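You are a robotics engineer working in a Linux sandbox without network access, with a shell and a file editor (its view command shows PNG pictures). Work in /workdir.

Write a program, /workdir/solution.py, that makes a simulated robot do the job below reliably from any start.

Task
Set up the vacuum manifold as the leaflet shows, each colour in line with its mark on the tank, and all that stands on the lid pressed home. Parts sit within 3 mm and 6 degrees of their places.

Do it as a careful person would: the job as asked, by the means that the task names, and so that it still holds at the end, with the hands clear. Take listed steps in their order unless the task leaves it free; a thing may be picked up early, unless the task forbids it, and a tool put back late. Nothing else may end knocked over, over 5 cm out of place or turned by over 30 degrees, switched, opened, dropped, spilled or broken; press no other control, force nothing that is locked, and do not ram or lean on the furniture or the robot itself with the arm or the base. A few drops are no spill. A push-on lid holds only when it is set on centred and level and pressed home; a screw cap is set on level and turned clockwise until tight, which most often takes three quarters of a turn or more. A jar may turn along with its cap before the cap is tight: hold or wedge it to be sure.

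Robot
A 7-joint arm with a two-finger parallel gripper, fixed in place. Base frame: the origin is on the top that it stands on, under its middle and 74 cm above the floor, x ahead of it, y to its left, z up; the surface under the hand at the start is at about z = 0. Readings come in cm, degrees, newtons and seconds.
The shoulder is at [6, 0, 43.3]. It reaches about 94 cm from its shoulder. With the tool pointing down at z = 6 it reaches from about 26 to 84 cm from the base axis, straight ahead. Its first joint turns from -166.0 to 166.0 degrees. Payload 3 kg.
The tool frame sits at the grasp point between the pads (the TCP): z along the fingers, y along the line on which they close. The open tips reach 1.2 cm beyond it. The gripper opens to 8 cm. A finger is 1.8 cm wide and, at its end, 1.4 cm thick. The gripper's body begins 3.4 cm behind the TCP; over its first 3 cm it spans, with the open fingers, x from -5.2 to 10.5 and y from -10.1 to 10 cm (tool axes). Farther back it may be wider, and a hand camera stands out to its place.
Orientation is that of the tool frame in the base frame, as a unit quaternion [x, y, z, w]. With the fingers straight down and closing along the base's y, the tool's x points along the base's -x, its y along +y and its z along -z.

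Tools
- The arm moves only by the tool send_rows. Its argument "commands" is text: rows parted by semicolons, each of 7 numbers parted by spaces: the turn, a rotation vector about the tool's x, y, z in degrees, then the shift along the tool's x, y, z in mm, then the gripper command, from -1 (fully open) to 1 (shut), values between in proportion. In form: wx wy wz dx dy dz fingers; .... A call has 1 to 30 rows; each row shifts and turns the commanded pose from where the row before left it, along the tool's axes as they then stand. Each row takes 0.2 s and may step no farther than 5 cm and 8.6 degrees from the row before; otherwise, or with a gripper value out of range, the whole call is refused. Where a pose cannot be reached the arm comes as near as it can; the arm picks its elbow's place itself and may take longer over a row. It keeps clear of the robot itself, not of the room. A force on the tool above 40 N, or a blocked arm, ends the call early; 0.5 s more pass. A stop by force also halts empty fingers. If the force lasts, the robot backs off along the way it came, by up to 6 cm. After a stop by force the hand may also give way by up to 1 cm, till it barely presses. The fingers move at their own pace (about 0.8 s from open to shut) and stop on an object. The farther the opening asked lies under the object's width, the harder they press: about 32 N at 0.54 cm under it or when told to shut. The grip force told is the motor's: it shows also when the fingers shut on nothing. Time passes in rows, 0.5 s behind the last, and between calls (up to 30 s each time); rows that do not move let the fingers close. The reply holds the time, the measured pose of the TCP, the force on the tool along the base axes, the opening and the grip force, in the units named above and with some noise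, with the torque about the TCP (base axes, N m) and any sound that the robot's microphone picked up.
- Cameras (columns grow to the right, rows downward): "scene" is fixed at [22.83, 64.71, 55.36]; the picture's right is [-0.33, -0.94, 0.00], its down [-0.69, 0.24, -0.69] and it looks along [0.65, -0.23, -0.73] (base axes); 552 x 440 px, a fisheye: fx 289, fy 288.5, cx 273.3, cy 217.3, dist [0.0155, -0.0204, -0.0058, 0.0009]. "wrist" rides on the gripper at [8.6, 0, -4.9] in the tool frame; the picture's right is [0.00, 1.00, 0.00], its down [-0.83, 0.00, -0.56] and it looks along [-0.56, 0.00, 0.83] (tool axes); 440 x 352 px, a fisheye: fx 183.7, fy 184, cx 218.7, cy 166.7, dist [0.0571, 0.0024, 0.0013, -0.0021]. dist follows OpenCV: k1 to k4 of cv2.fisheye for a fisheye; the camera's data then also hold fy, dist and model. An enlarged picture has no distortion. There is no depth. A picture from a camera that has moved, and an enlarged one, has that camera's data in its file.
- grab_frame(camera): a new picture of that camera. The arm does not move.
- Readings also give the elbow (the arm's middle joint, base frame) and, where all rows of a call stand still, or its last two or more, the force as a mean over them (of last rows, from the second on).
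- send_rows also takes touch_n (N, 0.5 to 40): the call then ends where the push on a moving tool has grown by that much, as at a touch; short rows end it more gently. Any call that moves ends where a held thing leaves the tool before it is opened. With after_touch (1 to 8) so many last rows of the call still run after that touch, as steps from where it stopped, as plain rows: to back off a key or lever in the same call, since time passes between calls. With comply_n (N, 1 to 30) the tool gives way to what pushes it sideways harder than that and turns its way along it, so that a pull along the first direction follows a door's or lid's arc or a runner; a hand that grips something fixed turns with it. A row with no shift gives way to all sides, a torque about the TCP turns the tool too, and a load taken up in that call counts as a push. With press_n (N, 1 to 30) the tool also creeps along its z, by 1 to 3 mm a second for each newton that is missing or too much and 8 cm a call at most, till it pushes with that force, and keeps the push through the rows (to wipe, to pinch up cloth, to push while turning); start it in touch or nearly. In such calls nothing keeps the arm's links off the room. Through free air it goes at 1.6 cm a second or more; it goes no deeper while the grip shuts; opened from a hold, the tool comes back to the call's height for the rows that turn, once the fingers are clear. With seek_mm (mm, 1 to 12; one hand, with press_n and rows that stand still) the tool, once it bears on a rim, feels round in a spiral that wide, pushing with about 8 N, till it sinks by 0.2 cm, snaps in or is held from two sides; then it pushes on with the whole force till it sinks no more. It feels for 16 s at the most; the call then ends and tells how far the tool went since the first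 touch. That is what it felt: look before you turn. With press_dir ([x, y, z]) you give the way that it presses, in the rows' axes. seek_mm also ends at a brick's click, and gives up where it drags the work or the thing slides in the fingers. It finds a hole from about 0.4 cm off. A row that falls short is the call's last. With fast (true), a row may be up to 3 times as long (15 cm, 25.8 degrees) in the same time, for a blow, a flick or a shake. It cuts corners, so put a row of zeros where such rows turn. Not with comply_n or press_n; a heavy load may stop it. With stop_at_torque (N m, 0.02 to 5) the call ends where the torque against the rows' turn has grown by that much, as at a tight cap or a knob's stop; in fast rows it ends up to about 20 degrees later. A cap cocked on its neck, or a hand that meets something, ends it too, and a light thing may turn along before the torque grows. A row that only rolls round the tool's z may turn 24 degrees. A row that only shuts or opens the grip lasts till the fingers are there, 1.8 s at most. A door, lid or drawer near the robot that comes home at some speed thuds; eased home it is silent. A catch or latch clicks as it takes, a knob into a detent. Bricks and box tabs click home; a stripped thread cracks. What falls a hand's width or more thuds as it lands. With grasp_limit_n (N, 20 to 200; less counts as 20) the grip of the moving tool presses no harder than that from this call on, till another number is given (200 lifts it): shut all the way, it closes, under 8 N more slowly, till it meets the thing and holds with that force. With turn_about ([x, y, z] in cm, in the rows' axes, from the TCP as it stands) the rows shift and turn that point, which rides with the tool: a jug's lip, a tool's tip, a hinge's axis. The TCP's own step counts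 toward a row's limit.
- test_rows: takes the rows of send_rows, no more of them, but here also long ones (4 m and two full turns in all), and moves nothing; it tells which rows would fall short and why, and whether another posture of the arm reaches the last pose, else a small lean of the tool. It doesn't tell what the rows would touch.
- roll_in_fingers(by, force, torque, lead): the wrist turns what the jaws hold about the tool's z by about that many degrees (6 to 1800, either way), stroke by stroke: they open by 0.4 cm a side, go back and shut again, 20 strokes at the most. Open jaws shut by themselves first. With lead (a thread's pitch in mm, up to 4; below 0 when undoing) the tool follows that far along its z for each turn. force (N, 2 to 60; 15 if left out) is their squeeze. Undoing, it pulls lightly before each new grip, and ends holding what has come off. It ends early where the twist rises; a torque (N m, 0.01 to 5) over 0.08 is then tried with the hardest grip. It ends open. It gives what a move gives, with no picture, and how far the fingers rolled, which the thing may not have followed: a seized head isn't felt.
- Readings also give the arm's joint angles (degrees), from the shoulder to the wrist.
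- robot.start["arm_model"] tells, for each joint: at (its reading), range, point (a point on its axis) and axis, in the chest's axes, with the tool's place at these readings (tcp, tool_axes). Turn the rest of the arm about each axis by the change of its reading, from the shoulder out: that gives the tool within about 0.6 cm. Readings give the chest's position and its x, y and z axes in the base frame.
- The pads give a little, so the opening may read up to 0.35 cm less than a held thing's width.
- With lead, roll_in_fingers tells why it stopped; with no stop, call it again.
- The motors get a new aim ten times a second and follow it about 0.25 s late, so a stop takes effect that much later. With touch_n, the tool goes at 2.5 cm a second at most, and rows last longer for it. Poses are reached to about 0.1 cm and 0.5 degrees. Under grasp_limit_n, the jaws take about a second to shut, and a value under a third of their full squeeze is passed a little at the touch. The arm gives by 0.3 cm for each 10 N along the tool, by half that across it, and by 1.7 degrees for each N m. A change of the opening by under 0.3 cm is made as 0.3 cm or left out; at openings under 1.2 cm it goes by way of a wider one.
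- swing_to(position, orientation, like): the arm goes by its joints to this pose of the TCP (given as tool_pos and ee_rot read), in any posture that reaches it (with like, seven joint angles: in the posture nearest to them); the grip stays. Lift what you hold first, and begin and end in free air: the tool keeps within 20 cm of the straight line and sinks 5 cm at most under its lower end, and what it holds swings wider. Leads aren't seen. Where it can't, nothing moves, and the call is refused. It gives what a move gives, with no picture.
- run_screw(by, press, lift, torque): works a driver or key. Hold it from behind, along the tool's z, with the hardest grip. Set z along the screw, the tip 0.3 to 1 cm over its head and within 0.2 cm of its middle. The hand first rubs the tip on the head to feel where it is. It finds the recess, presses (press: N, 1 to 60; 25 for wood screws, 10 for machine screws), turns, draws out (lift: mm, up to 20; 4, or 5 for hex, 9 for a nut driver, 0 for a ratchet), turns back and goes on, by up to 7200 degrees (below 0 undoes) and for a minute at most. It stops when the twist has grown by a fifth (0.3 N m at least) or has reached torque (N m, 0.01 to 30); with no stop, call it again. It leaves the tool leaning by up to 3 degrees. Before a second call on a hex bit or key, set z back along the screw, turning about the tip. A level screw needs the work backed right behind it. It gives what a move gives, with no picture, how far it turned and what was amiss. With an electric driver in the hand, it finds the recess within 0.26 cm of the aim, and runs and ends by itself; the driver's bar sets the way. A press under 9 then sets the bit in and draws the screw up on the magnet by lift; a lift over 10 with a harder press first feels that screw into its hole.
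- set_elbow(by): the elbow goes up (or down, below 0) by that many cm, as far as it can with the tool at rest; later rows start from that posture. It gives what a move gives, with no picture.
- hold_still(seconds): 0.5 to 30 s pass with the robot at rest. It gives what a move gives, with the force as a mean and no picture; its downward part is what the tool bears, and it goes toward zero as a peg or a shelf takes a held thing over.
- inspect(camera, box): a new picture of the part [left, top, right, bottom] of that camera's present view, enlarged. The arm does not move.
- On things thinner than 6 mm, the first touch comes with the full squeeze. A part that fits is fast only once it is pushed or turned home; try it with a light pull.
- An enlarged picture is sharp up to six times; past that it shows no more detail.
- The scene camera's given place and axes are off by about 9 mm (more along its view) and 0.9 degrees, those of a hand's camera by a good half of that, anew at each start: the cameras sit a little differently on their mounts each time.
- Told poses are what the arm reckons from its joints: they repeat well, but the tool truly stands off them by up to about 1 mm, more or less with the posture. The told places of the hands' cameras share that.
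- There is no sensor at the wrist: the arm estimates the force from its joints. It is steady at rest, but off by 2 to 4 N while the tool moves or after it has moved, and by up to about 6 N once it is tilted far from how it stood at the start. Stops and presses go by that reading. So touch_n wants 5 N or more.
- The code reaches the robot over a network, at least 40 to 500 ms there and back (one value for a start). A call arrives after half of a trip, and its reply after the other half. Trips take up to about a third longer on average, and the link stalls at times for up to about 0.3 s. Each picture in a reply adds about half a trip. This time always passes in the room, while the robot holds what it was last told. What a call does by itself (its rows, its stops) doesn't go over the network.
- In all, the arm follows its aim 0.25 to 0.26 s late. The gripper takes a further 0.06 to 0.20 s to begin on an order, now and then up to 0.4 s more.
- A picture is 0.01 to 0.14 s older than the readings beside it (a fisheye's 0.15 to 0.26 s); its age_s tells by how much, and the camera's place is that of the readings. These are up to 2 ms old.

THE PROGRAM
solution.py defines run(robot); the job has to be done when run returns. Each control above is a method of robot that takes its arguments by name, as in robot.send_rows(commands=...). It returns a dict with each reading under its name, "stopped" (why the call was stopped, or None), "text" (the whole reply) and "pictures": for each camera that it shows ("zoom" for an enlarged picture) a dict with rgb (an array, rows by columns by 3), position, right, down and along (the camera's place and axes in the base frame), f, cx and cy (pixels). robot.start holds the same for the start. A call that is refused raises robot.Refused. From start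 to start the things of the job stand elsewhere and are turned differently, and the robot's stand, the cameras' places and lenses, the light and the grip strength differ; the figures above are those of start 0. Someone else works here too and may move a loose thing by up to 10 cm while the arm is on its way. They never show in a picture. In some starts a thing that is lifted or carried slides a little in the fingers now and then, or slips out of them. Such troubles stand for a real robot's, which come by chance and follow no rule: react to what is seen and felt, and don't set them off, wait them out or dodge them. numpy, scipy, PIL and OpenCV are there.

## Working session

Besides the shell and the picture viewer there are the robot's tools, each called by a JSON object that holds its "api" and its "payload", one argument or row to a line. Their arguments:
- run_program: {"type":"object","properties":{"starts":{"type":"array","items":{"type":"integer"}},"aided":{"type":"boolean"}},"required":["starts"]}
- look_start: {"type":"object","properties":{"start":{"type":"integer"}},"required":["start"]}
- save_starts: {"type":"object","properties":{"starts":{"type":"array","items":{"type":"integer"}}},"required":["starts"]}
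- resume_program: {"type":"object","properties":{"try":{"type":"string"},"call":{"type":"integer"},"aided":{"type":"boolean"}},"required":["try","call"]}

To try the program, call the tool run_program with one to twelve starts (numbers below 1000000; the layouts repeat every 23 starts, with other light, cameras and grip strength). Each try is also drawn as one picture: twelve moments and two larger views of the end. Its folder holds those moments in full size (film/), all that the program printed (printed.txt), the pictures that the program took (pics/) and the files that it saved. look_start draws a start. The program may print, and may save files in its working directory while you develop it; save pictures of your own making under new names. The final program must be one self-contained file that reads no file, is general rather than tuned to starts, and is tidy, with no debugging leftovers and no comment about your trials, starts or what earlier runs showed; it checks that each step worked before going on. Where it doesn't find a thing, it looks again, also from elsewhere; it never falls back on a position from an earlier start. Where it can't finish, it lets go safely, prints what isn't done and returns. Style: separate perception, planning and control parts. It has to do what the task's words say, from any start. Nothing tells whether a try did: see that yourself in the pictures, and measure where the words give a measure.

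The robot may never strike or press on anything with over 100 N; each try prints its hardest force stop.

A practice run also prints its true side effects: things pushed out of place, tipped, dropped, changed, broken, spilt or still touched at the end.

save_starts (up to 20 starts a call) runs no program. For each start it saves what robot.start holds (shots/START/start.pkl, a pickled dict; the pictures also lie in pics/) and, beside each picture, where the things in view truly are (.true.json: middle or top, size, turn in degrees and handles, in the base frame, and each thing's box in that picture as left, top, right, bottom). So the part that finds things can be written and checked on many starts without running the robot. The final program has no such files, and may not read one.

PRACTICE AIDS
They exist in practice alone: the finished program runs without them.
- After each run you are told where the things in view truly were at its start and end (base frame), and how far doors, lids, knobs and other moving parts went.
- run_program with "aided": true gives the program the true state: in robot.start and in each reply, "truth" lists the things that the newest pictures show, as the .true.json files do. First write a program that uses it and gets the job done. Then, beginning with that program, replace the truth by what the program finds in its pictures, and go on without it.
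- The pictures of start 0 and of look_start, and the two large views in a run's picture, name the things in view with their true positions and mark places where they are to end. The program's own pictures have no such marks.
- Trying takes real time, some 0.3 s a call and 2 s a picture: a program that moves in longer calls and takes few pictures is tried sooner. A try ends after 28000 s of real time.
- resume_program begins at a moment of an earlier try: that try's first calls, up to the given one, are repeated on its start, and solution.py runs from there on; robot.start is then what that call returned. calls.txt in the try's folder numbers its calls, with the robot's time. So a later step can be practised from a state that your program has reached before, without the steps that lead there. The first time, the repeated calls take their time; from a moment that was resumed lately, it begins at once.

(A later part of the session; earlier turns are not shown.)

View /workdir/v/a.png

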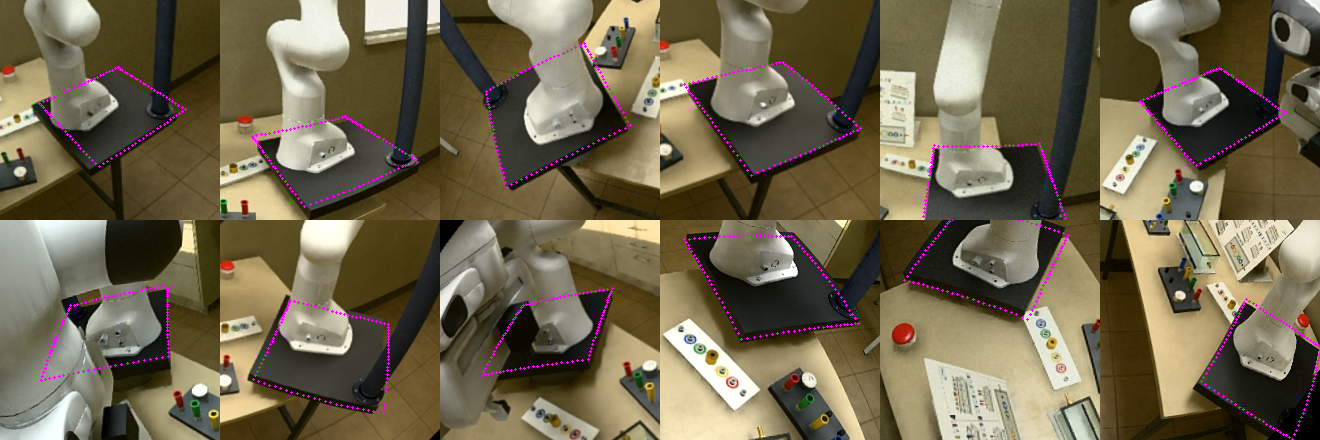

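```bash
cd /workdir; ls; ls src dev runs; cat src/a_base.py
```

```text
dev
pics
runs
shots
solution.py
src
start0
v
dev:
core0.py
e1.py
e2.py
e3.py
e4.py
explib.py
lay.py
meas.py
meas2.py
meas3.py
meas4.py
mont.py
t_search.py

runs:
003_start3
004_start3
005_start2
006_start1
007_start3

src:
a_base.py
b_models.py
c_percept.py
"""Sets up the vacuum manifold as its leaflet shows.

The carrier goes into the tank, the vials into the carrier and the lid onto the tank; then
the gauge, the stoppers, the taps and the cartridges are pressed home on the lid.

Lengths are in cm. A pose is a 4 x 4 matrix. The frame of the tank, the carrier and the lid
has x towards the blue end and y away from the side that bears the tank's colour marks.
"""
import itertools
from collections import namedtuple

import cv2
import numpy as np
from scipy.spatial.transform import Rotation


class Trouble(Exception):
    """A step did not work; it may be tried again."""


class Dropped(Trouble):
    """The fingers no longer hold what they held."""


class Stuck(Exception):
    """The job cannot be carried on."""


# ======================================================================================
# Geometry
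# ======================================================================================

def shift(x=0.0, y=0.0, z=0.0, yaw=0.0):
    """An upright pose; yaw is in degrees."""
    c, s = np.cos(np.radians(yaw)), np.sin(np.radians(yaw))
    return np.array([[c, -s, 0, x], [s, c, 0, y], [0, 0, 1, z], [0, 0, 0, 1.0]])


def nudge(step):
    """The pose made of a shift and a rotation vector in degrees."""
    pose = shift(*step[:3])
    pose[:3, :3] = cv2.Rodrigues(np.radians(np.asarray(step[3:6], float)))[0]
    return pose


def step_between(start, end):
    """The shift and the rotation vector that lead from one pose to another, in its axes."""
    between = invert(start) @ end
    turn = Rotation.from_matrix(between[:3, :3]).as_rotvec(degrees=True)
    return np.r_[between[:3, 3], turn]


def invert(pose):
    inverse = np.eye(4)
    inverse[:3, :3] = pose[:3, :3].T
    inverse[:3, 3] = -pose[:3, :3].T @ pose[:3, 3]
    return inverse


def apply(pose, points):
    return np.asarray(points, float) @ pose[:3, :3].T + pose[:3, 3]


def raised(pose, by):
    return shift(z=by) @ pose


def at_height(pose, z):
    return raised(pose, z - pose[2, 3])


def wrapped(angle, middle=0.0):
    return (angle - middle + 180) % 360 - 180 + middle


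def yaw_of(pose):
    return np.degrees(np.arctan2(pose[1, 0], pose[0, 0]))


def tilt_of(pose):
    return np.degrees(np.arccos(np.clip(pose[2, 2], -1, 1)))


def hand_pose(point, heading, lean=0.0):
    """The tool at a point, its camera facing the heading, its fingers leaning that way."""
    return shift(*point, heading) @ nudge([0, 0, 0, 0, 180 - lean, 0])


def heading_of(hand):
    return np.degrees(np.arctan2(-hand[0, 1], hand[1, 1]))


class Block:
    """A box that hides what lies behind it and that the hand must keep off."""

    def __init__(self, pose, half, rounding=0.0):
        self.pose, self.half, self.rounding = pose, np.asarray(half, float), rounding

    @classmethod
    def box(cls, x, y, half_x, half_y, bottom, top, rounding=0.0):
        return cls(shift(x, y, (bottom + top) / 2), [half_x, half_y, (top - bottom) / 2], rounding)

    @classmethod
    def post(cls, x, y, radius, bottom, top):
        return cls.box(x, y, radius, radius, bottom, top, radius)

    def placed(self, pose):
        return Block(pose @ self.pose, self.half, self.rounding)

    def corners(self):
        return apply(self.pose, np.array(list(itertools.product((-1, 1), repeat=3))) * self.half)

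    def skin(self, spacing):
        """Points on the block's faces."""
        lines = [np.linspace(-h, h, int(np.ceil(2 * h / spacing)) + 1) for h in self.half]
        grid = np.stack(np.meshgrid(*lines), -1).reshape(-1, 3)
        grid = grid[np.isclose(np.abs(grid), self.half).any(1)]
        if self.rounding:
            reach = np.linalg.norm(grid[:, :2], axis=1, keepdims=True)
            grid[:, :2] *= self.rounding / np.maximum(reach, self.rounding)
        return apply(self.pose, grid)

    def distance(self, points):
        """How far each point lies outside the block; below zero within it."""
        out = np.abs(apply(invert(self.pose), points)) - self.half
        flat = out[:, :2] + self.rounding
        side = np.linalg.norm(np.maximum(flat, 0), axis=1) + np.minimum(flat.max(1), 0)
        out = np.c_[side - self.rounding, out[:, 2]]
        return np.linalg.norm(np.maximum(out, 0), axis=1) + np.minimum(out.max(1), 0)

    def hides(self, points, eye):
        local = invert(self.pose)
        points = apply(local, points)
        ray = apply(local, eye) - points + 1e-9
        first, second = (-self.half - points) / ray, (self.half - points) / ray
        enter = np.maximum(np.minimum(first, second).max(1), 0.008)
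        return enter < np.minimum(np.maximum(first, second).min(1), 1)
```

```bash
cd /workdir; cat src/b_models.py
```

```text
# ======================================================================================
# Models: the measures of the kit and of the robot, and the edges that a camera sees
# ======================================================================================

TONES = {name: np.array(weights, float) for name, weights in dict(
    red=(1, -1, 0), yellow=(.5, .5, -1), green=(-1, 1, 0), blue=(-1, 0, 1),
    white=(0, 0, 1), light=(.4, .4, .2), dark=(-.4, -.4, -.2)).items()}
HUES = dict(red=2, yellow=48, green=130, blue=215)
STATIONS = dict(red=-6.8, yellow=-3.6, green=3.6, blue=6.8)
END_PORTS = (-10.0, 10.0)
TRAY_COLUMNS, TRAY_ROW, TRAY_TOP = (-7.5, -2.5, 2.5, 7.5), 2.75, 1.8
TANK_FLOOR, TANK_RIM, MARK_HEIGHT = 1.0, 8.6, 1.65
CARRIER_FLOOR, CARRIER_TOP = 0.4, 3.2
LID_SPIGOT, LID_TOP, PORT_TOP, SOCKET_TOP = 0.6, 1.8, 2.7, 3.8

# height: from foot to top; entry: how deep the foot goes into its seat; grip: the height
# of the TCP over the foot; width: between the pads; press: the push that seats it, in N.
Kind = namedtuple("Kind", "name height entry grip width press keyed")
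CARRIER = Kind("carrier", 6.4, TANK_RIM - TANK_FLOOR, 6.2, 1.3, 0, True)
VIAL = Kind("vial", 5.8, CARRIER_TOP - CARRIER_FLOOR, 5.8, 1.6, 0, False)
LID = Kind("lid", SOCKET_TOP, LID_SPIGOT, 3.25, 2.44, 15, True)
GAUGE = Kind("gauge", 3.7, 1.1, 3.2, 3.95, 25, True)
STOPPER = Kind("stopper", 2.5, 0.8, 2.25, 1.26, 25, False)
TAP = Kind("tap", 3.8, 0.8, 3.65, 1.26, 25, True)
CARTRIDGE = Kind("cartridge", 6.6, 0.8, 5.5, 1.56, 25, False)

SHOULDER = np.array([6.0, 0.0])
STAND_PLATE = Block.box(-2.6, 4.3, 17.4, 17.4, 6.7, 10.0)
STAND = [STAND_PLATE, Block.post(0, 0, 11.0, 0, 6.7), Block.post(*SHOULDER, 8.5, 10.0, 50.0)]
HAND_BODY = [Block.box(0, 0, 2.1, 10.3, -11.5, -3.4), Block.box(-4.2, 0, 1.1, 2.0, -8.8, -4.4),
             Block(nudge([9.45, 0, -6.6, 0, -34, 0]), [1.7, 2.0, 1.3])]


def finger_blocks(opening):
    """The pads and the slanting shanks of the two fingers, in the tool frame."""
    blocks = []
    for side in (-1, 1):
        blocks.append(Block.box(0, side * (opening / 2 + 0.73), 0.9, 0.73, -0.7, 1.2))
        blocks.append(Block(nudge([0, side * (opening / 2 + 1.8), -1.7, side * 33, 0, 0]),
                            [1.05, 0.35, 1.25]))
    return blocks


Samples = namedtuple("Samples", "points tangents outward tones")


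class Outline:
    """Points on a thing's edges. Each has a tone that is stronger inside than outside."""

    def __init__(self):
        self.rows = np.zeros((0, 5, 3))
        self.tubes = []

    def _add(self, points, tangents, outward, tone, facing):
        columns = np.broadcast_arrays(points, tangents, outward, tone, facing)
        self.rows = np.concatenate([self.rows, np.stack(columns, 1)])
        return self

    @staticmethod
    def _circle(x, y, z, radius, count):
        angles = np.arange(count) * 2 * np.pi / count
        radial = np.c_[np.cos(angles), np.sin(angles), np.zeros(count)]
        return [x, y, z] + radius * radial, np.cross([0, 0, 1], radial), radial

    def disc(self, x, y, z, radius, tone, count=24, far_only=False):
        """The border of a level disc."""
        points, tangents, radial = self._circle(x, y, z, radius, count)
        return self._add(points, tangents, radial, tone, [0, 0, 0.2] - radial * far_only)

    def hem(self, z, radius, tone, way, count=40):
        """The lower (way -1) or upper (way 1) border of a band round the z axis."""
        points, tangents, radial = self._circle(0, 0, z, radius, count)
        return self._add(points, tangents, [0, 0, way], tone, radial)

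    def line(self, start, end, outward, tone, count, facing=(0, 0, 0)):
        start, end = np.array(start, float), np.array(end, float)
        points = np.linspace(start, end, count + 2)[1:-1]
        return self._add(points, (end - start) / np.linalg.norm(end - start), outward, tone, facing)

    def rectangle(self, half_x, half_y, z, tone, facing=0, counts=(22, 12)):
        """The border of a level plate; facing 1 keeps its near sides, -1 its far sides."""
        for side in (-1, 1):
            across, along = np.array([0, side, 0]), np.array([side, 0, 0])
            self.line([-half_x, side * half_y, z], [half_x, side * half_y, z], across, tone,
                      counts[0], facing * across)
            self.line([side * half_x, -half_y, z], [side * half_x, half_y, z], along, tone,
                      counts[1], facing * along)
        return self

    def tube(self, bottom, top, radius, tone, count=8):
        """The two flanks of a cylinder round the z axis."""
        self.tubes.append((np.eye(4), np.linspace(bottom, top, count + 2)[1:-1], radius, tone))
        return self

    def join(self, other, pose):
        rows = other.rows.copy()
        rows[:, 0] = apply(pose, rows[:, 0])
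        rows[:, [1, 2, 4]] = rows[:, [1, 2, 4]] @ pose[:3, :3].T
        self.rows = np.concatenate([self.rows, rows])
        self.tubes += [(pose @ tube[0],) + tube[1:] for tube in other.tubes]
        return self

    def seen_from(self, eye):
        """The samples that face an eye, given in the thing's frame."""
        sight = eye - self.rows[:, 0]
        sight /= np.linalg.norm(sight, axis=1, keepdims=True)
        grazing = np.where(np.abs(self.rows[:, 2, 2]) > 0.5, 0.2, 0.0)
        rows = [self.rows[(self.rows[:, 4] * sight).sum(1) >= grazing, :4]]
        for pose, heights, radius, tone in self.tubes:
            x, y, _ = apply(invert(pose), eye)
            if np.hypot(x, y) < 3 * radius:
                continue
            for side in (-1, 1):
                angle = np.arctan2(y, x) + side * np.arccos(radius / np.hypot(x, y))
                outward = pose[:3, :3] @ [np.cos(angle), np.sin(angle), 0]
                points = pose[:3, 3] + radius * outward + np.outer(heights, pose[:3, 2])
                rows.append(np.stack(np.broadcast_arrays(points, pose[:3, 2], outward, tone), 1))
        return Samples(*np.concatenate(rows).transpose(1, 0, 2))


class Thing:
    """Something on the bench. It stands by itself, or at a seat on its holder."""

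    def __init__(self, name, outline, blocks, kind=None, colour=None, level=None):
        self.name, self.outline, self.own_blocks = name, outline, blocks
        self.kind, self.colour = kind, colour
        self.level = level
        self.holder, self.seat = None, None
        self.sockets = []

    @property
    def pose(self):
        if self.holder is None or self.seat is None:
            return self.seat
        return self.holder.pose @ self.seat

    def put(self, pose, holder=None):
        self.holder = holder
        self.seat = pose if holder is None or pose is None else invert(holder.pose) @ pose

    def seen_at(self, pose):
        """Notes a new place; whatever bears the thing has moved along with it."""
        if self.holder is None:
            self.seat = pose
        else:
            self.holder.seen_at(pose @ invert(self.seat))

    def blocks(self, pose=None):
        pose = self.pose if pose is None else pose
        return [] if pose is None else [block.placed(pose) for block in self.own_blocks]

    def corners(self, pose=None):
        return np.concatenate([block.corners() for block in self.blocks(pose)])


def make_tank():
    outline = Outline().rectangle(11.7, 4.0, TANK_RIM, TONES["dark"])
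    outline.rectangle(11.0, 3.3, TANK_RIM, TONES["light"])
    blocks = [Block.box(0, 0, 12.5, 5.0, 0, 0.8), Block.box(13.1, 0, 1.5, 0.8, 5.0, 7.0)]
    for side in (-1, 1):
        blocks.append(Block.box(0, side * 3.65, 11.7, 0.35, 0.8, TANK_RIM))
        blocks.append(Block.box(side * 11.35, 0, 0.35, 4.0, 0.8, TANK_RIM))
    return Thing("tank", outline, blocks, level=TANK_RIM)


def colour_rings(z, outer, inner):
    outline = Outline()
    for colour, x in STATIONS.items():
        outline.disc(x, 0, z, outer, TONES[colour]).disc(x, 0, z, inner, -TONES[colour], 18)
    return outline


def make_carrier():
    outline = colour_rings(CARRIER_TOP, 1.5, 0.95)
    outline.rectangle(10.8, 2.9, CARRIER_TOP, TONES["white"], -1, (14, 6))
    blocks = [Block.box(0, 0, 10.8, 3.1, 0, CARRIER_TOP),
              Block.box(0, 0, 1.1, 0.65, CARRIER_TOP, CARRIER.height)]
    return Thing("carrier", outline, blocks, CARRIER, level=CARRIER_TOP)


def make_lid():
    outline = colour_rings(LID_TOP, 1.42, 0.87)
    outline.rectangle(11.7, 3.98, LID_TOP, TONES["white"], -1, (14, 6))
    blocks = [Block.box(0, 0, 11.7, 4.0, 0, LID_TOP), Block.post(0, 0, 1.22, LID_TOP, SOCKET_TOP)]
    for x in (*STATIONS.values(), *END_PORTS):
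        outline.disc(x, 0, PORT_TOP - 0.08, 0.21, TONES["dark"], 8)
        blocks.append(Block.post(x, 0, 0.55, LID_TOP, PORT_TOP - 0.03))
    return Thing("lid", outline, blocks, LID, level=LID_TOP)


def make_part(kind, colour=None):
    """A small part, in a frame at its foot."""
    outline, tone = Outline(), TONES.get(colour)
    if kind is VIAL:
        outline.tube(3.8, 5.6, 0.81, tone).hem(3.8, 0.81, tone, -1).hem(5.6, 0.81, tone, 1)
        blocks = [Block.post(0, 0, 0.8, 0, 5.8)]
    elif kind is TAP:
        outline.tube(0.8, 1.5, 0.63, tone, 4).tube(2.4, 3.8, 0.63, tone, 6)
        outline.hem(0.8, 0.63, tone, -1).disc(0, 0, 3.8, 0.63, tone, 24, True)
        outline.disc(0, 0, 3.72, 0.21, -tone, 10)
        blocks = [Block.post(0, 0, 0.63, 0.8, 3.8), Block.box(0, -0.35, 0.35, 1.2, 1.5, 2.2),
                  Block.box(0, -1.35, 0.8, 0.15, 1.55, 2.15)]
    elif kind is CARTRIDGE:
        outline.tube(2.8, 6.0, 0.78, tone, 12).hem(2.8, 0.78, tone, -1)
        outline.disc(0, 0, 6.65, 0.635, -tone).disc(0, 0, 6.65, 1.0, tone, 24, True)
        blocks = [Block.post(0, 0, 0.78, 0.8, 6.4), Block.post(0, 0, 1.0, 6.4, 6.65)]
    elif kind is STOPPER:
        outline.tube(0.9, 2.4, 0.63, TONES["dark"]).hem(0.85, 0.63, TONES["dark"], -1)
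        outline.disc(0, 0, 2.45, 0.63, TONES["dark"], 24, True)
        blocks = [Block.post(0, 0, 0.63, 0.8, 2.5)]
    else:
        outline.disc(0, 0, 3.8, 1.82, TONES["white"], 48)
        blocks = [Block.post(0, 0, 2.0, 2.0, 3.75), Block.post(0, 0, 0.6, 1.1, 2.0)]
    name = kind.name if colour is None else f"{colour} {kind.name}"
    return Thing(name, outline, blocks, kind, colour)


def make_tray():
    outline = Outline().rectangle(10.0, 5.0, TRAY_TOP, TONES["dark"], -1, (26, 16))
    return Thing("tray", outline, [Block.box(0, 0, 10.0, 5.0, 0, TRAY_TOP)], level=TRAY_TOP)


def tray_row(kind, side, columns=TRAY_COLUMNS):
    depth = 1.4 if kind is VIAL else kind.entry
    return [(kind, shift(x, side * TRAY_ROW, TRAY_TOP - depth)) for x in columns]


TRAY_PLANS = {
    "vial tray": tray_row(VIAL, 1) + tray_row(TAP, -1),
    "cartridge tray": (tray_row(CARTRIDGE, 1) + tray_row(STOPPER, -1, TRAY_COLUMNS[:2])
                       + tray_row(GAUGE, -1, [6.0])),
}
```

```bash
cd /workdir; cat src/c_percept.py; cat dev/explib.py; cat dev/mont.py; cat dev/t_search.py
```

```text
# ======================================================================================
# Perception
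# ======================================================================================

class Picture:
    """One picture of the hand camera, with the camera's told pose and its lens."""

    def __init__(self, data):
        self.data = data
        self.image = cv2.GaussianBlur(data["rgb"].astype(np.float32), (0, 0), 0.8)
        self.told = shift(*data["position"])
        axes = np.array([data["right"], data["down"], data["along"]]).T
        self.told[:3, :3] = Rotation.from_matrix(axes).as_matrix()

    def project(self, points):
        """The pixels of points given in the camera's frame."""
        lens = self.data
        if "dist" in lens:
            radius = np.hypot(points[:, 0], points[:, 1]) + 1e-9
            angle = np.minimum(np.arctan2(radius, points[:, 2]), 1.5)
            scale = angle * np.polyval([*lens["dist"][::-1], 1], angle ** 2) / radius
        else:
            scale = 1 / np.maximum(points[:, 2], 1e-3)
        focal = [lens["f"], lens.get("fy", lens["f"])]
        return points[:, :2] * scale[:, None] * focal + [lens["cx"], lens["cy"]]

    def shows(self, pixels, border=4):
        rows, columns = self.image.shape[:2]
        inside = ((pixels > border) & (pixels < [columns - border - 1, rows - border - 1])).all(1)
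        if "dist" in self.data:
            off_centre = np.linalg.norm(pixels - [self.data["cx"], self.data["cy"]], axis=1)
            inside &= off_centre < 1.15 * self.data["f"]
        return inside

    def sample(self, pixels):
        """The colours at an array of pixels that has two leading axes."""
        return cv2.remap(self.image, pixels.astype(np.float32), None, cv2.INTER_LINEAR,
                         borderMode=cv2.BORDER_REPLICATE)


def unhidden(points, eye, blocks):
    free = np.ones(len(points), bool)
    for block in blocks:
        free &= ~block.hides(points, eye)
    return free


Edges = namedtuple("Edges", "points pixels normals found")


def find_edges(picture, outline, blocks, in_camera, reach):
    """Looks for each visible sample's edge within so many pixels of where it should be."""
    eye = invert(in_camera)[:3, 3]
    samples = outline.seen_from(eye)
    pixels = picture.project(apply(in_camera, samples.points))
    visible = picture.shows(pixels) & unhidden(samples.points, eye, blocks)
    if not visible.any():
        return Edges(np.zeros((0, 3)), np.zeros((0, 2)), np.zeros((0, 2)), np.zeros(0, bool))
    points, tangents, outward, tones = (column[visible] for column in samples)
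    pixels = pixels[visible]
    along = picture.project(apply(in_camera, points + 0.02 * tangents)) - pixels
    along /= np.linalg.norm(along, axis=1, keepdims=True) + 1e-12
    normals = along[:, ::-1] * [1, -1]
    out = picture.project(apply(in_camera, points + 0.02 * outward)) - pixels
    normals *= np.sign((normals * out).sum(1, keepdims=True))

    offsets = np.arange(-reach - 1.5, reach + 1.6, 0.5)
    across = pixels[:, None] + offsets[:, None] * normals[:, None]
    colours = sum(picture.sample(across + k * along[:, None]) for k in (-1.5, 0, 1.5)) / 3
    profile = (colours * tones[:, None]).sum(2)
    fall = profile[:, :-2] - profile[:, 2:]
    before, middle, after = fall[:, :-2], fall[:, 1:-1], fall[:, 2:]
    peaks = np.where((middle >= before) & (middle > after), middle, 0)
    best = (peaks * np.exp(-0.5 * (offsets[2:-2] / reach) ** 2)).argmax(1)
    pick = np.arange(len(points)), best
    curve = np.minimum(before[pick] - 2 * middle[pick] + after[pick], -1e-6)
    offset = offsets[2:-2][best] + np.clip(0.25 * (before[pick] - after[pick]) / curve, -.25, .25)
    floor = 1.0 + 0.012 * colours.mean((1, 2))
    return Edges(points, pixels + offset[:, None] * normals, normals, peaks[pick] > floor)


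Sight = namedtuple("Sight", "picture outline blocks in_camera")
Fit = namedtuple("Fit", "values support count")


def fit_edges(sights, spread, reaches):
    """Finds the values for which the outlines lie on the pictures' edges.

    Each sight's in_camera(values) is its thing's pose in the camera's frame; spread says
    how far from zero each value may be. The support is the share of the visible edges that
    agree, counted apart for the thing's x and y, whichever is the less.
    """
    spread = np.r_[spread, 0.5]
    values = np.zeros(len(spread))

    def misses(values, edges):
        return np.concatenate([
            ((sight.picture.project(apply(sight.in_camera(values), seen.points)) - seen.pixels)
             * seen.normals).sum(1) for sight, seen in zip(sights, edges)]) + values[-1]

    for reach in reaches:
        edges = [find_edges(*sight[:3], sight.in_camera(values), reach) for sight in sights]
        found = np.concatenate([seen.found for seen in edges])
        if found.sum() < 8:
            return Fit(values[:-1], 0.0, 0)
        miss = misses(values, edges)
        slopes = np.array([misses(values + 1e-3 * unit, edges) - miss
                           for unit in np.eye(len(values))]).T / 1e-3
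        step = np.zeros(len(values))
        for scale in np.geomspace(reach, max(0.5, reach / 6), 10):
            weights = found / (1 + ((miss + slopes @ step) / scale) ** 2) / (2 * scale) ** 2
            normal = slopes.T @ (weights[:, None] * slopes) + np.diag(spread ** -2.0)
            step = -np.linalg.solve(normal, slopes.T @ (weights * miss) + values / spread ** 2)
        values = values + step
    tolerance = np.concatenate([np.full(len(seen.found), 0.9 + sight.picture.data["f"] / 700)
                                for sight, seen in zip(sights, edges)])
    agree = found & (np.abs(miss + slopes @ step) < tolerance)
    pull = slopes[:, :2] ** 2
    support = (pull[agree].sum(0) / (pull.sum(0) + 0.04 * pull.sum() + 1e-9)).min()
    return Fit(values[:-1], support, int(agree.sum()))


def search_plane(picture, camera, outline, height, centre, radius, count):
    """The likeliest upright poses of a flat outline in a level plane, best first."""
    cell = 0.4
    margin = int(13 / cell)
    size = 2 * int(radius / cell) + 1
    line = (np.arange(size + 2 * margin) - size // 2 - margin) * cell
    grid = np.stack(np.meshgrid(centre[0] + line, centre[1] + line, [height]), -1).reshape(-1, 3)
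    in_camera = apply(invert(camera), grid)
    pixels = picture.project(in_camera)
    shown = (picture.shows(pixels) & (in_camera[:, 2] > 0)).reshape(len(line), len(line))
    plane = picture.sample(pixels.reshape(len(line), len(line), 2))
    floor = 0.2 * cv2.blur(plane.mean(2), (3, 3)) + 6
    ways = np.arange(16) * np.pi / 8
    samples = outline.seen_from(np.array([0, 0, 1e3]))
    tones, tone_of = np.unique(samples.tones, axis=0, return_inverse=True)
    replies = []
    for tone in tones:
        channel = plane @ tone.astype(np.float32)
        dx, dy = (cv2.Sobel(channel, -1, *order, scale=-0.25) for order in ((1, 0), (0, 1)))
        gain = shown / (np.hypot(dx, dy) + floor)
        replies.append([cv2.dilate(((dx * np.cos(way) + dy * np.sin(way)) * gain).astype("f"),
                                   cv2.getStructuringElement(cv2.MORPH_CROSS, (3, 3)))
                        for way in ways])
    yaws = np.arange(0, 360, 3.0)
    best, best_yaw = np.full((size, size), -1, "f"), np.zeros((size, size))
    for yaw in yaws:
        cells = np.rint(apply(shift(yaw=yaw), samples.points)[:, :2] / cell).astype(int) + margin
        outward = np.arctan2(samples.outward[:, 1], samples.outward[:, 0]) + np.radians(yaw)
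        score = np.zeros((size, size), "f")
        for (x, y), way, tone in zip(cells, np.rint(outward * 8 / np.pi) % 16, tone_of.ravel()):
            score += replies[tone][int(way)][y:y + size, x:x + size]
        best_yaw[score > best] = yaw
        np.maximum(best, score, out=best)
    places = []
    for _ in range(count):
        row, column = np.unravel_index(best.argmax(), best.shape)
        places.append((centre[0] + line[column + margin], centre[1] + line[row + margin],
                       best_yaw[row, column]))
        cv2.circle(best, (int(column), int(row)), int(2.5 / cell), -1, -1)
    return places


def colour_shares(picture, camera, points):
    """For each of the kit's colours, the share of the points that show it."""
    pixels = picture.project(apply(invert(camera), points))
    hue, saturation, value = cv2.cvtColor(picture.sample(pixels[None]), cv2.COLOR_RGB2HSV)[0].T
    vivid = picture.shows(pixels) & (saturation > 0.55) & (value > 20)
    return {colour: np.mean(vivid & (np.abs(wrapped(hue - middle)) < width))
            for (colour, middle), width in zip(HUES.items(), (20, 16, 45, 35))}


class Eye:
    """The hand camera: takes pictures and fits the models to them."""

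    def __init__(self, robot, arm):
        self.robot, self.arm = robot, arm
        self.lens = Picture(robot.start["pictures"]["wrist"])
        self.in_hand = invert(arm.pose) @ self.lens.told
        self.mount = np.eye(4)

    def camera(self, picture):
        return picture.told @ self.mount

    def wide(self):
        return Picture(self.robot.grab_frame(camera="wrist")["pictures"]["wrist"])

    def zoom(self, points):
        """An enlarged picture that takes in the points, as far as the lens allows."""
        camera = self.arm.pose @ self.in_hand @ self.mount
        pixels = self.lens.project(apply(invert(camera), points))
        centre = np.array([self.lens.data["cx"], self.lens.data["cy"]])
        pixels = np.clip(pixels, centre - [140, 140], centre + [140, 95])
        box = [*np.floor(pixels.min(0) - 8), *np.ceil(pixels.max(0) + 8)]
        reply = self.robot.inspect(camera="wrist", box=[int(side) for side in box])
        return Picture(reply["pictures"]["zoom"])

    def fit(self, picture, outline, pose, blocks, spread, reach, pivot=None):
        """The pose near the given one that suits the picture, and how well it does.

        The spread is given along and about the axes of the pivot, the reach in cm.
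        """
        pivot = pose if pivot is None else pivot
        camera = self.camera(picture)
        to_camera, rest = invert(camera) @ pivot, invert(pivot) @ pose
        sight = Sight(picture, outline, [block.placed(invert(pose)) for block in blocks],
                      lambda values: to_camera @ nudge(values) @ rest)
        first = max(3.0, reach * picture.data["f"] / np.linalg.norm(to_camera[:3, 3]))
        reaches = [first, *np.geomspace(first, 2.5, 2 + int(np.log2(first / 2.5) * 1.5)), 2.5]
        fit = fit_edges([sight], spread, reaches)
        return pivot @ nudge(fit.values) @ rest, fit

    def search(self, picture, outline, level, base, blocks, centre, radius, count=4):
        """Poses of a thing that stands at the base height, anywhere round the centre."""
        results = []
        for x, y, yaw in search_plane(picture, self.camera(picture), outline, base + level,
                                      centre, radius, count):
            results.append(self.fit(picture, outline, shift(x, y, base, yaw), blocks,
                                    [2, 2, 0.3, 0.02, 0.02, 5], 0.6))
        return sorted(results, key=lambda result: -result[1].support)

    def calibrate(self, views, tank):
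        """Works out how the camera sits on its mount from pictures of the tank's rim."""
        def sight(picture, blocks):
            return Sight(picture, tank.outline, [block.placed(invert(pose)) for block in blocks],
                         lambda values: invert(picture.told @ mount @ nudge(values[3:9]))
                         @ pose @ shift(values[0], values[1], 0, values[2]))

        pose, mount = at_height(tank.pose, 0), self.mount
        fit = fit_edges([sight(*view) for view in views], [1, 1, 2, .6, .6, .6, .8, .8, .8],
                        [16, 16, 12, 8, 6, 4, 3, 2.5, 2.5])
        if fit.support < 0.7:
            return False
        self.mount = mount @ nudge(fit.values[3:9])
        tank.put(pose @ shift(fit.values[0], fit.values[1], 0, fit.values[2]))
        return True


import numpy as np, cv2, pickle
from scipy.spatial.transform import Rotation as Rot
np.set_printoptions(precision=2, suppress=True, linewidth=160)
def down(yaw, lean=0.0):
    """yaw: direction the camera looks towards; lean>0: fingers point that way"""
    return (Rot.from_euler('z', yaw, degrees=True)*Rot.from_euler('y', -lean, degrees=True)).as_matrix() @ np.diag([-1.,1,-1])
class Arm:
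    def __init__(s, robot):
        s.r=robot; s.g=-1.0; s.take(robot.start); s.cp,s.cR=s.p.copy(),s.R.copy()
        w=robot.start['pictures']['wrist']; s.w=w
        s.Rc=s.R.T@np.array([w['right'],w['down'],w['along']]).T; s.pc=s.R.T@(w['position']-s.p)
        s.log=[]
    def take(s,r):
        s.last=r; s.p=np.array(r['tool_pos']); s.R=Rot.from_quat(r['ee_rot']).as_matrix(); s.q=np.array(r['joint angles'])
    def rows(s,p,R,step=4.0,turn=8.0,p0=None,R0=None):
        p0=s.cp if p0 is None else p0; R0=s.cR if R0 is None else R0
        w=Rot.from_matrix(R0.T@R).as_rotvec(degrees=True); d=np.array(p)-p0
        n=int(max(1,np.ceil(np.linalg.norm(d)/step),np.ceil(np.linalg.norm(w)/turn)))
        out=[];Rk=R0
        for k in range(n):
            out.append(list(w/n)+list(Rk.T@d/n*10)+[s.g]); Rk=Rk@Rot.from_rotvec(w/n,degrees=True).as_matrix()
        return out
    def fmt(s,rows): return ';'.join(' '.join('%.4f'%v for v in r) for r in rows)
    def go(s,p,R=None,step=4.0,quiet=False,**kw):
        R=s.cR if R is None else R; p=np.array(p,float)
        rows=s.rows(p,R,step)
        for i in range(0,len(rows),30):
            r=s.r.send_rows(commands=s.fmt(rows[i:i+30]),**kw); s.take(r)
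            if r['stopped']: break
        e=s.p-p; a=np.degrees(Rot.from_matrix(s.R@R.T).as_rotvec())
        if not quiet: print('go',p,'err',e,a,'q',s.q,'F',r['wrist_force'],'stop',r['stopped'], [l for l in r['text'].split('\n') if 'short' in l])
        if r['stopped'] or np.linalg.norm(e)>0.5 or kw.get('press_n'): s.cp,s.cR=s.p.copy(),s.R.copy()
        else: s.cp,s.cR=p,R
        return r
    def grip(s,width,**kw):
        s.g=float(np.clip(1-width/4,-1,1)); r=s.r.send_rows(commands='0 0 0 0 0 0 %.4f'%s.g,**kw); s.take(r)
        print('grip',width,r['opening'],r['finger_force'],r['wrist_force'],r['tool_pos']); return r
    def pix(s,X):
        w=s.w; c=s.Rc.T@(s.R.T@(np.array(X,float)-s.p)-s.pc); rr=np.hypot(c[0],c[1]); th=np.arctan2(rr,c[2]); k=w['dist']
        td=th*(1+k[0]*th**2+k[1]*th**4+k[2]*th**6+k[3]*th**8)
        return np.array([w['cx']+w['f']*td*c[0]/max(rr,1e-9), w['cy']+w['fy']*td*c[1]/max(rr,1e-9)]), np.linalg.norm(c)
    def zoom(s,X,rad,tag=''):
        u,d=s.pix(X); h=s.w['f']*np.arctan(rad/d)
        box=[int(max(0,u[0]-h)),int(max(0,u[1]-h)),int(min(440,u[0]+h)),int(min(352,u[1]+h))]
        r=s.r.inspect(camera='wrist',box=box); s.keep(r,'zoom',tag); return r
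    def frame(s,tag=''):
        r=s.r.grab_frame(camera='wrist'); s.keep(r,'wrist',tag); return r
    def keep(s,r,k,tag):
        s.log.append(dict(tag=tag,pic=r['pictures'][k],p=s.p,R=s.R,q=s.q,truth=r.get('truth'),opening=s.last['opening']))
    def scene_zoom(s,X,rad,tag=''):
        w=s.r.start['pictures']['scene']; c=np.array([w['right'],w['down'],w['along']])@(np.array(X,float)-w['position'])
        rr=np.hypot(c[0],c[1]); th=np.arctan2(rr,c[2]); k=w['dist']; td=th*(1+k[0]*th**2+k[1]*th**4+k[2]*th**6+k[3]*th**8)
        u=np.array([w['cx']+w['f']*td*c[0]/rr, w['cy']+w['fy']*td*c[1]/rr]); h=w['f']*np.arctan(rad/np.linalg.norm(c))
        box=[int(max(0,u[0]-h)),int(max(0,u[1]-h)),int(min(552,u[0]+h)),int(min(440,u[1]+h))]
        r=s.r.inspect(camera='scene',box=box); s.keep(r,'zoom',tag); return r
    def save(s): pickle.dump(s.log,open('log.pkl','wb'))
def truth(robot):
    t=robot.start['truth']; t=t['things'] if isinstance(t,dict) else t
    return {x['name']:x for x in t}
class Kin:
    def __init__(s,start):
        m=start['arm_model']; c=np.array(start['chest position']); s.at=np.array(m['at']); s.rng=np.array(m['range'])
        s.pt=np.array(m['point'])+c; s.ax=np.array(m['axis']); s.ax/=np.linalg.norm(s.ax,axis=1)[:,None]
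        s.tcp=np.array(m['tcp'])+c; s.R0=np.array(m['tool_axes']).T
    def fk(s,q):
        R=np.eye(3); t=np.zeros(3); P=[];A=[]
        for i in range(7):
            P.append(R@s.pt[i]+t); A.append(R@s.ax[i])
            Q=cv2.Rodrigues(s.ax[i]*np.radians(q[i]-s.at[i]))[0]; t=R@(s.pt[i]-Q@s.pt[i])+t; R=R@Q
        p=R@s.tcp+t; P=np.array(P);A=np.array(A)
        return p,R@s.R0,np.vstack([np.cross(A,p-P).T,A.T*20])
    def ik(s,p,R):
        az=np.degrees(np.arctan2(p[1],p[0]-6)); d=np.degrees(np.arctan2(-R[1,0],-R[0,0])); r=np.hypot(p[1],p[0]-6)
        q7=(az-d+225)%360-225
        q=np.array([az,(r-38)*1.2,0,190-1.3*r,0,35+0.3*r,q7]); free=[0,1,3,4,5,6]
        for k in range(60):
            pp,RR,J=s.fk(q); e=np.r_[p-pp,20*cv2.Rodrigues(R@RR.T)[0].ravel()]
            if np.linalg.norm(e)<0.01: break
            J=J[:,free]; dq=np.degrees(np.linalg.solve(J.T@J+0.5*np.eye(6),J.T@e)); dq*=min(1,15/np.abs(dq).max())
            q[free]+=dq; q=np.clip(q,s.rng[:,0],s.rng[:,1])
        return q,np.linalg.norm(e)
def swing(a,K,p,R):
    q,e=K.ik(np.array(p,float),R)
    try:
        r=a.r.swing_to(position=[float(x) for x in p],orientation=[float(x) for x in Rot.from_matrix(R).as_quat()],like=[float(x) for x in q])
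    except a.r.Refused as ex:
        print('REFUSED',np.array(p),q,e,ex); return False
    a.take(r); a.cp,a.cR=np.array(p,float),R
    print('swing',np.array(p),'err',a.p-p,'q',a.q,'ik',q,round(e,2),r['stopped'])
    r=a.r.send_rows(commands='0 0 0 0 0 0 %.4f'%a.g); a.take(r)
    return True
def campose(a,X,yaw,dist,elev,lean=0):
    """tool pose that puts the camera dist from X, looking at it towards yaw, elev below level"""
    R=down(yaw,lean); y=np.radians(yaw); e=np.radians(elev)
    cam=np.array(X,float)-dist*np.array([np.cos(y)*np.cos(e),np.sin(y)*np.cos(e),-np.sin(e)])
    return cam-R@a.pc,R
import sys,pickle,cv2,numpy as np,glob
def load(run):
    f=glob.glob(f'/workdir/runs/{run}*/**/log.pkl',recursive=True)[0]
    return pickle.load(open(f,'rb'))
def mont(ims,cols,size,out='/workdir/v/a.png',labels=None):
    o=[]
    for i,im in enumerate(ims):
        s=size/max(im.shape[:2]); im=cv2.resize(im,None,fx=s,fy=s,interpolation=cv2.INTER_CUBIC if s>1 else cv2.INTER_AREA)
        c=np.zeros((size,size,3),np.uint8); c[:im.shape[0],:im.shape[1]]=im[:size,:size]
        if labels: cv2.putText(c,labels[i],(4,14),0,0.45,(255,0,255),1,cv2.LINE_AA)
        o.append(c)
    while len(o)%cols: o.append(np.zeros_like(o[0]))
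    cv2.imwrite(out,np.vstack([np.hstack(o[i:i+cols]) for i in range(0,len(o),cols)])[:,:,::-1])
if __name__=='__main__':
    L=load(sys.argv[1])
    if len(sys.argv)<3:
        for i,l in enumerate(L): print(i,l['tag'],l['pic']['rgb'].shape,l['pic']['f'])
    else:
        idx=eval(sys.argv[2]); mont([L[i]['pic']['rgb'] for i in idx],int(sys.argv[3]),int(sys.argv[4]),labels=[f"{i} {L[i]['tag']}" for i in idx])
import sys,pickle,time,json; sys.path.insert(0,'/workdir/dev')
exec(open('/workdir/src/a_base.py').read()+open('/workdir/src/b_models.py').read()+open('/workdir/src/c_percept.py').read())
from mont import mont
def tr(i):
    t={}
    for c in ('scene','wrist'):
        for x in json.load(open(f'/workdir/shots/{i}/pics/000_{c}.true.json'))['things']: t[x['name']]=x
    f=lambda n,d: shift(*t[n]['centre'][:2],0,t[n]['yaw'])@shift(*d)
    return dict(tank=f('manifold tank',[-1.05,0]),carrier=f('vial carrier',[0,0]),lid=f('manifold lid',[0,0]),trayA=f('red vial',[-2.5,-2.75]),trayB=f('red cartridge',[-7.5,-2.75]))
class A: pass
ims=[]
for i in range(23):
    d=pickle.load(open(f'/workdir/shots/{i}/start.pkl','rb')); r=A(); r.start=d; a=A(); a.pose=shift(*d['tool_pos']); a.pose[:3,:3]=Rotation.from_quat(d['ee_rot']).as_matrix()
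    e=Eye(r,a); T=tr(i); out='%2d'%i; t0=time.time(); blocks=[b.placed(a.pose) for b in HAND_BODY[:1]+finger_blocks(8)]+STAND
    for th in (make_tank(),make_carrier(),make_lid(),make_tray()):
        res=e.search(e.lens,th.outline,th.level,0,blocks,a.pose[:2,3],50)
        out+=' | '+th.name[:4]
        for p,f in res[:3 if th.name=='tray' else 2]:
            err=min(np.linalg.norm((p-T[k])[:2,3]) for k in T if k.startswith(th.name)); out+=' %.2f/%3d%s'%(f.support,f.count,'*' if err<2 else ' ')
    print(out,'%.1fs'%(time.time()-t0))
    s=Picture(d['pictures']['scene']); im=s.data['rgb'].copy(); c=STAND_PLATE.skin(1.5); c=c[(np.abs(apply(invert(STAND_PLATE.pose),c))[:,:2].max(1)>17.3)&(c[:,2]>9.9)]
    u=s.project(apply(invert(s.told),c))
    if s.shows(u).mean()>.6:
        for q in u: cv2.circle(im,(int(q[0]),int(q[1])),1,(255,0,255),-1)
        m=u.mean(0).astype(int); x0=np.clip(m[0]-110,0,332); y0=np.clip(m[1]-110,0,220); ims.append(im[y0:y0+220,x0:x0+220])
mont(ims[:12],6,220)
```

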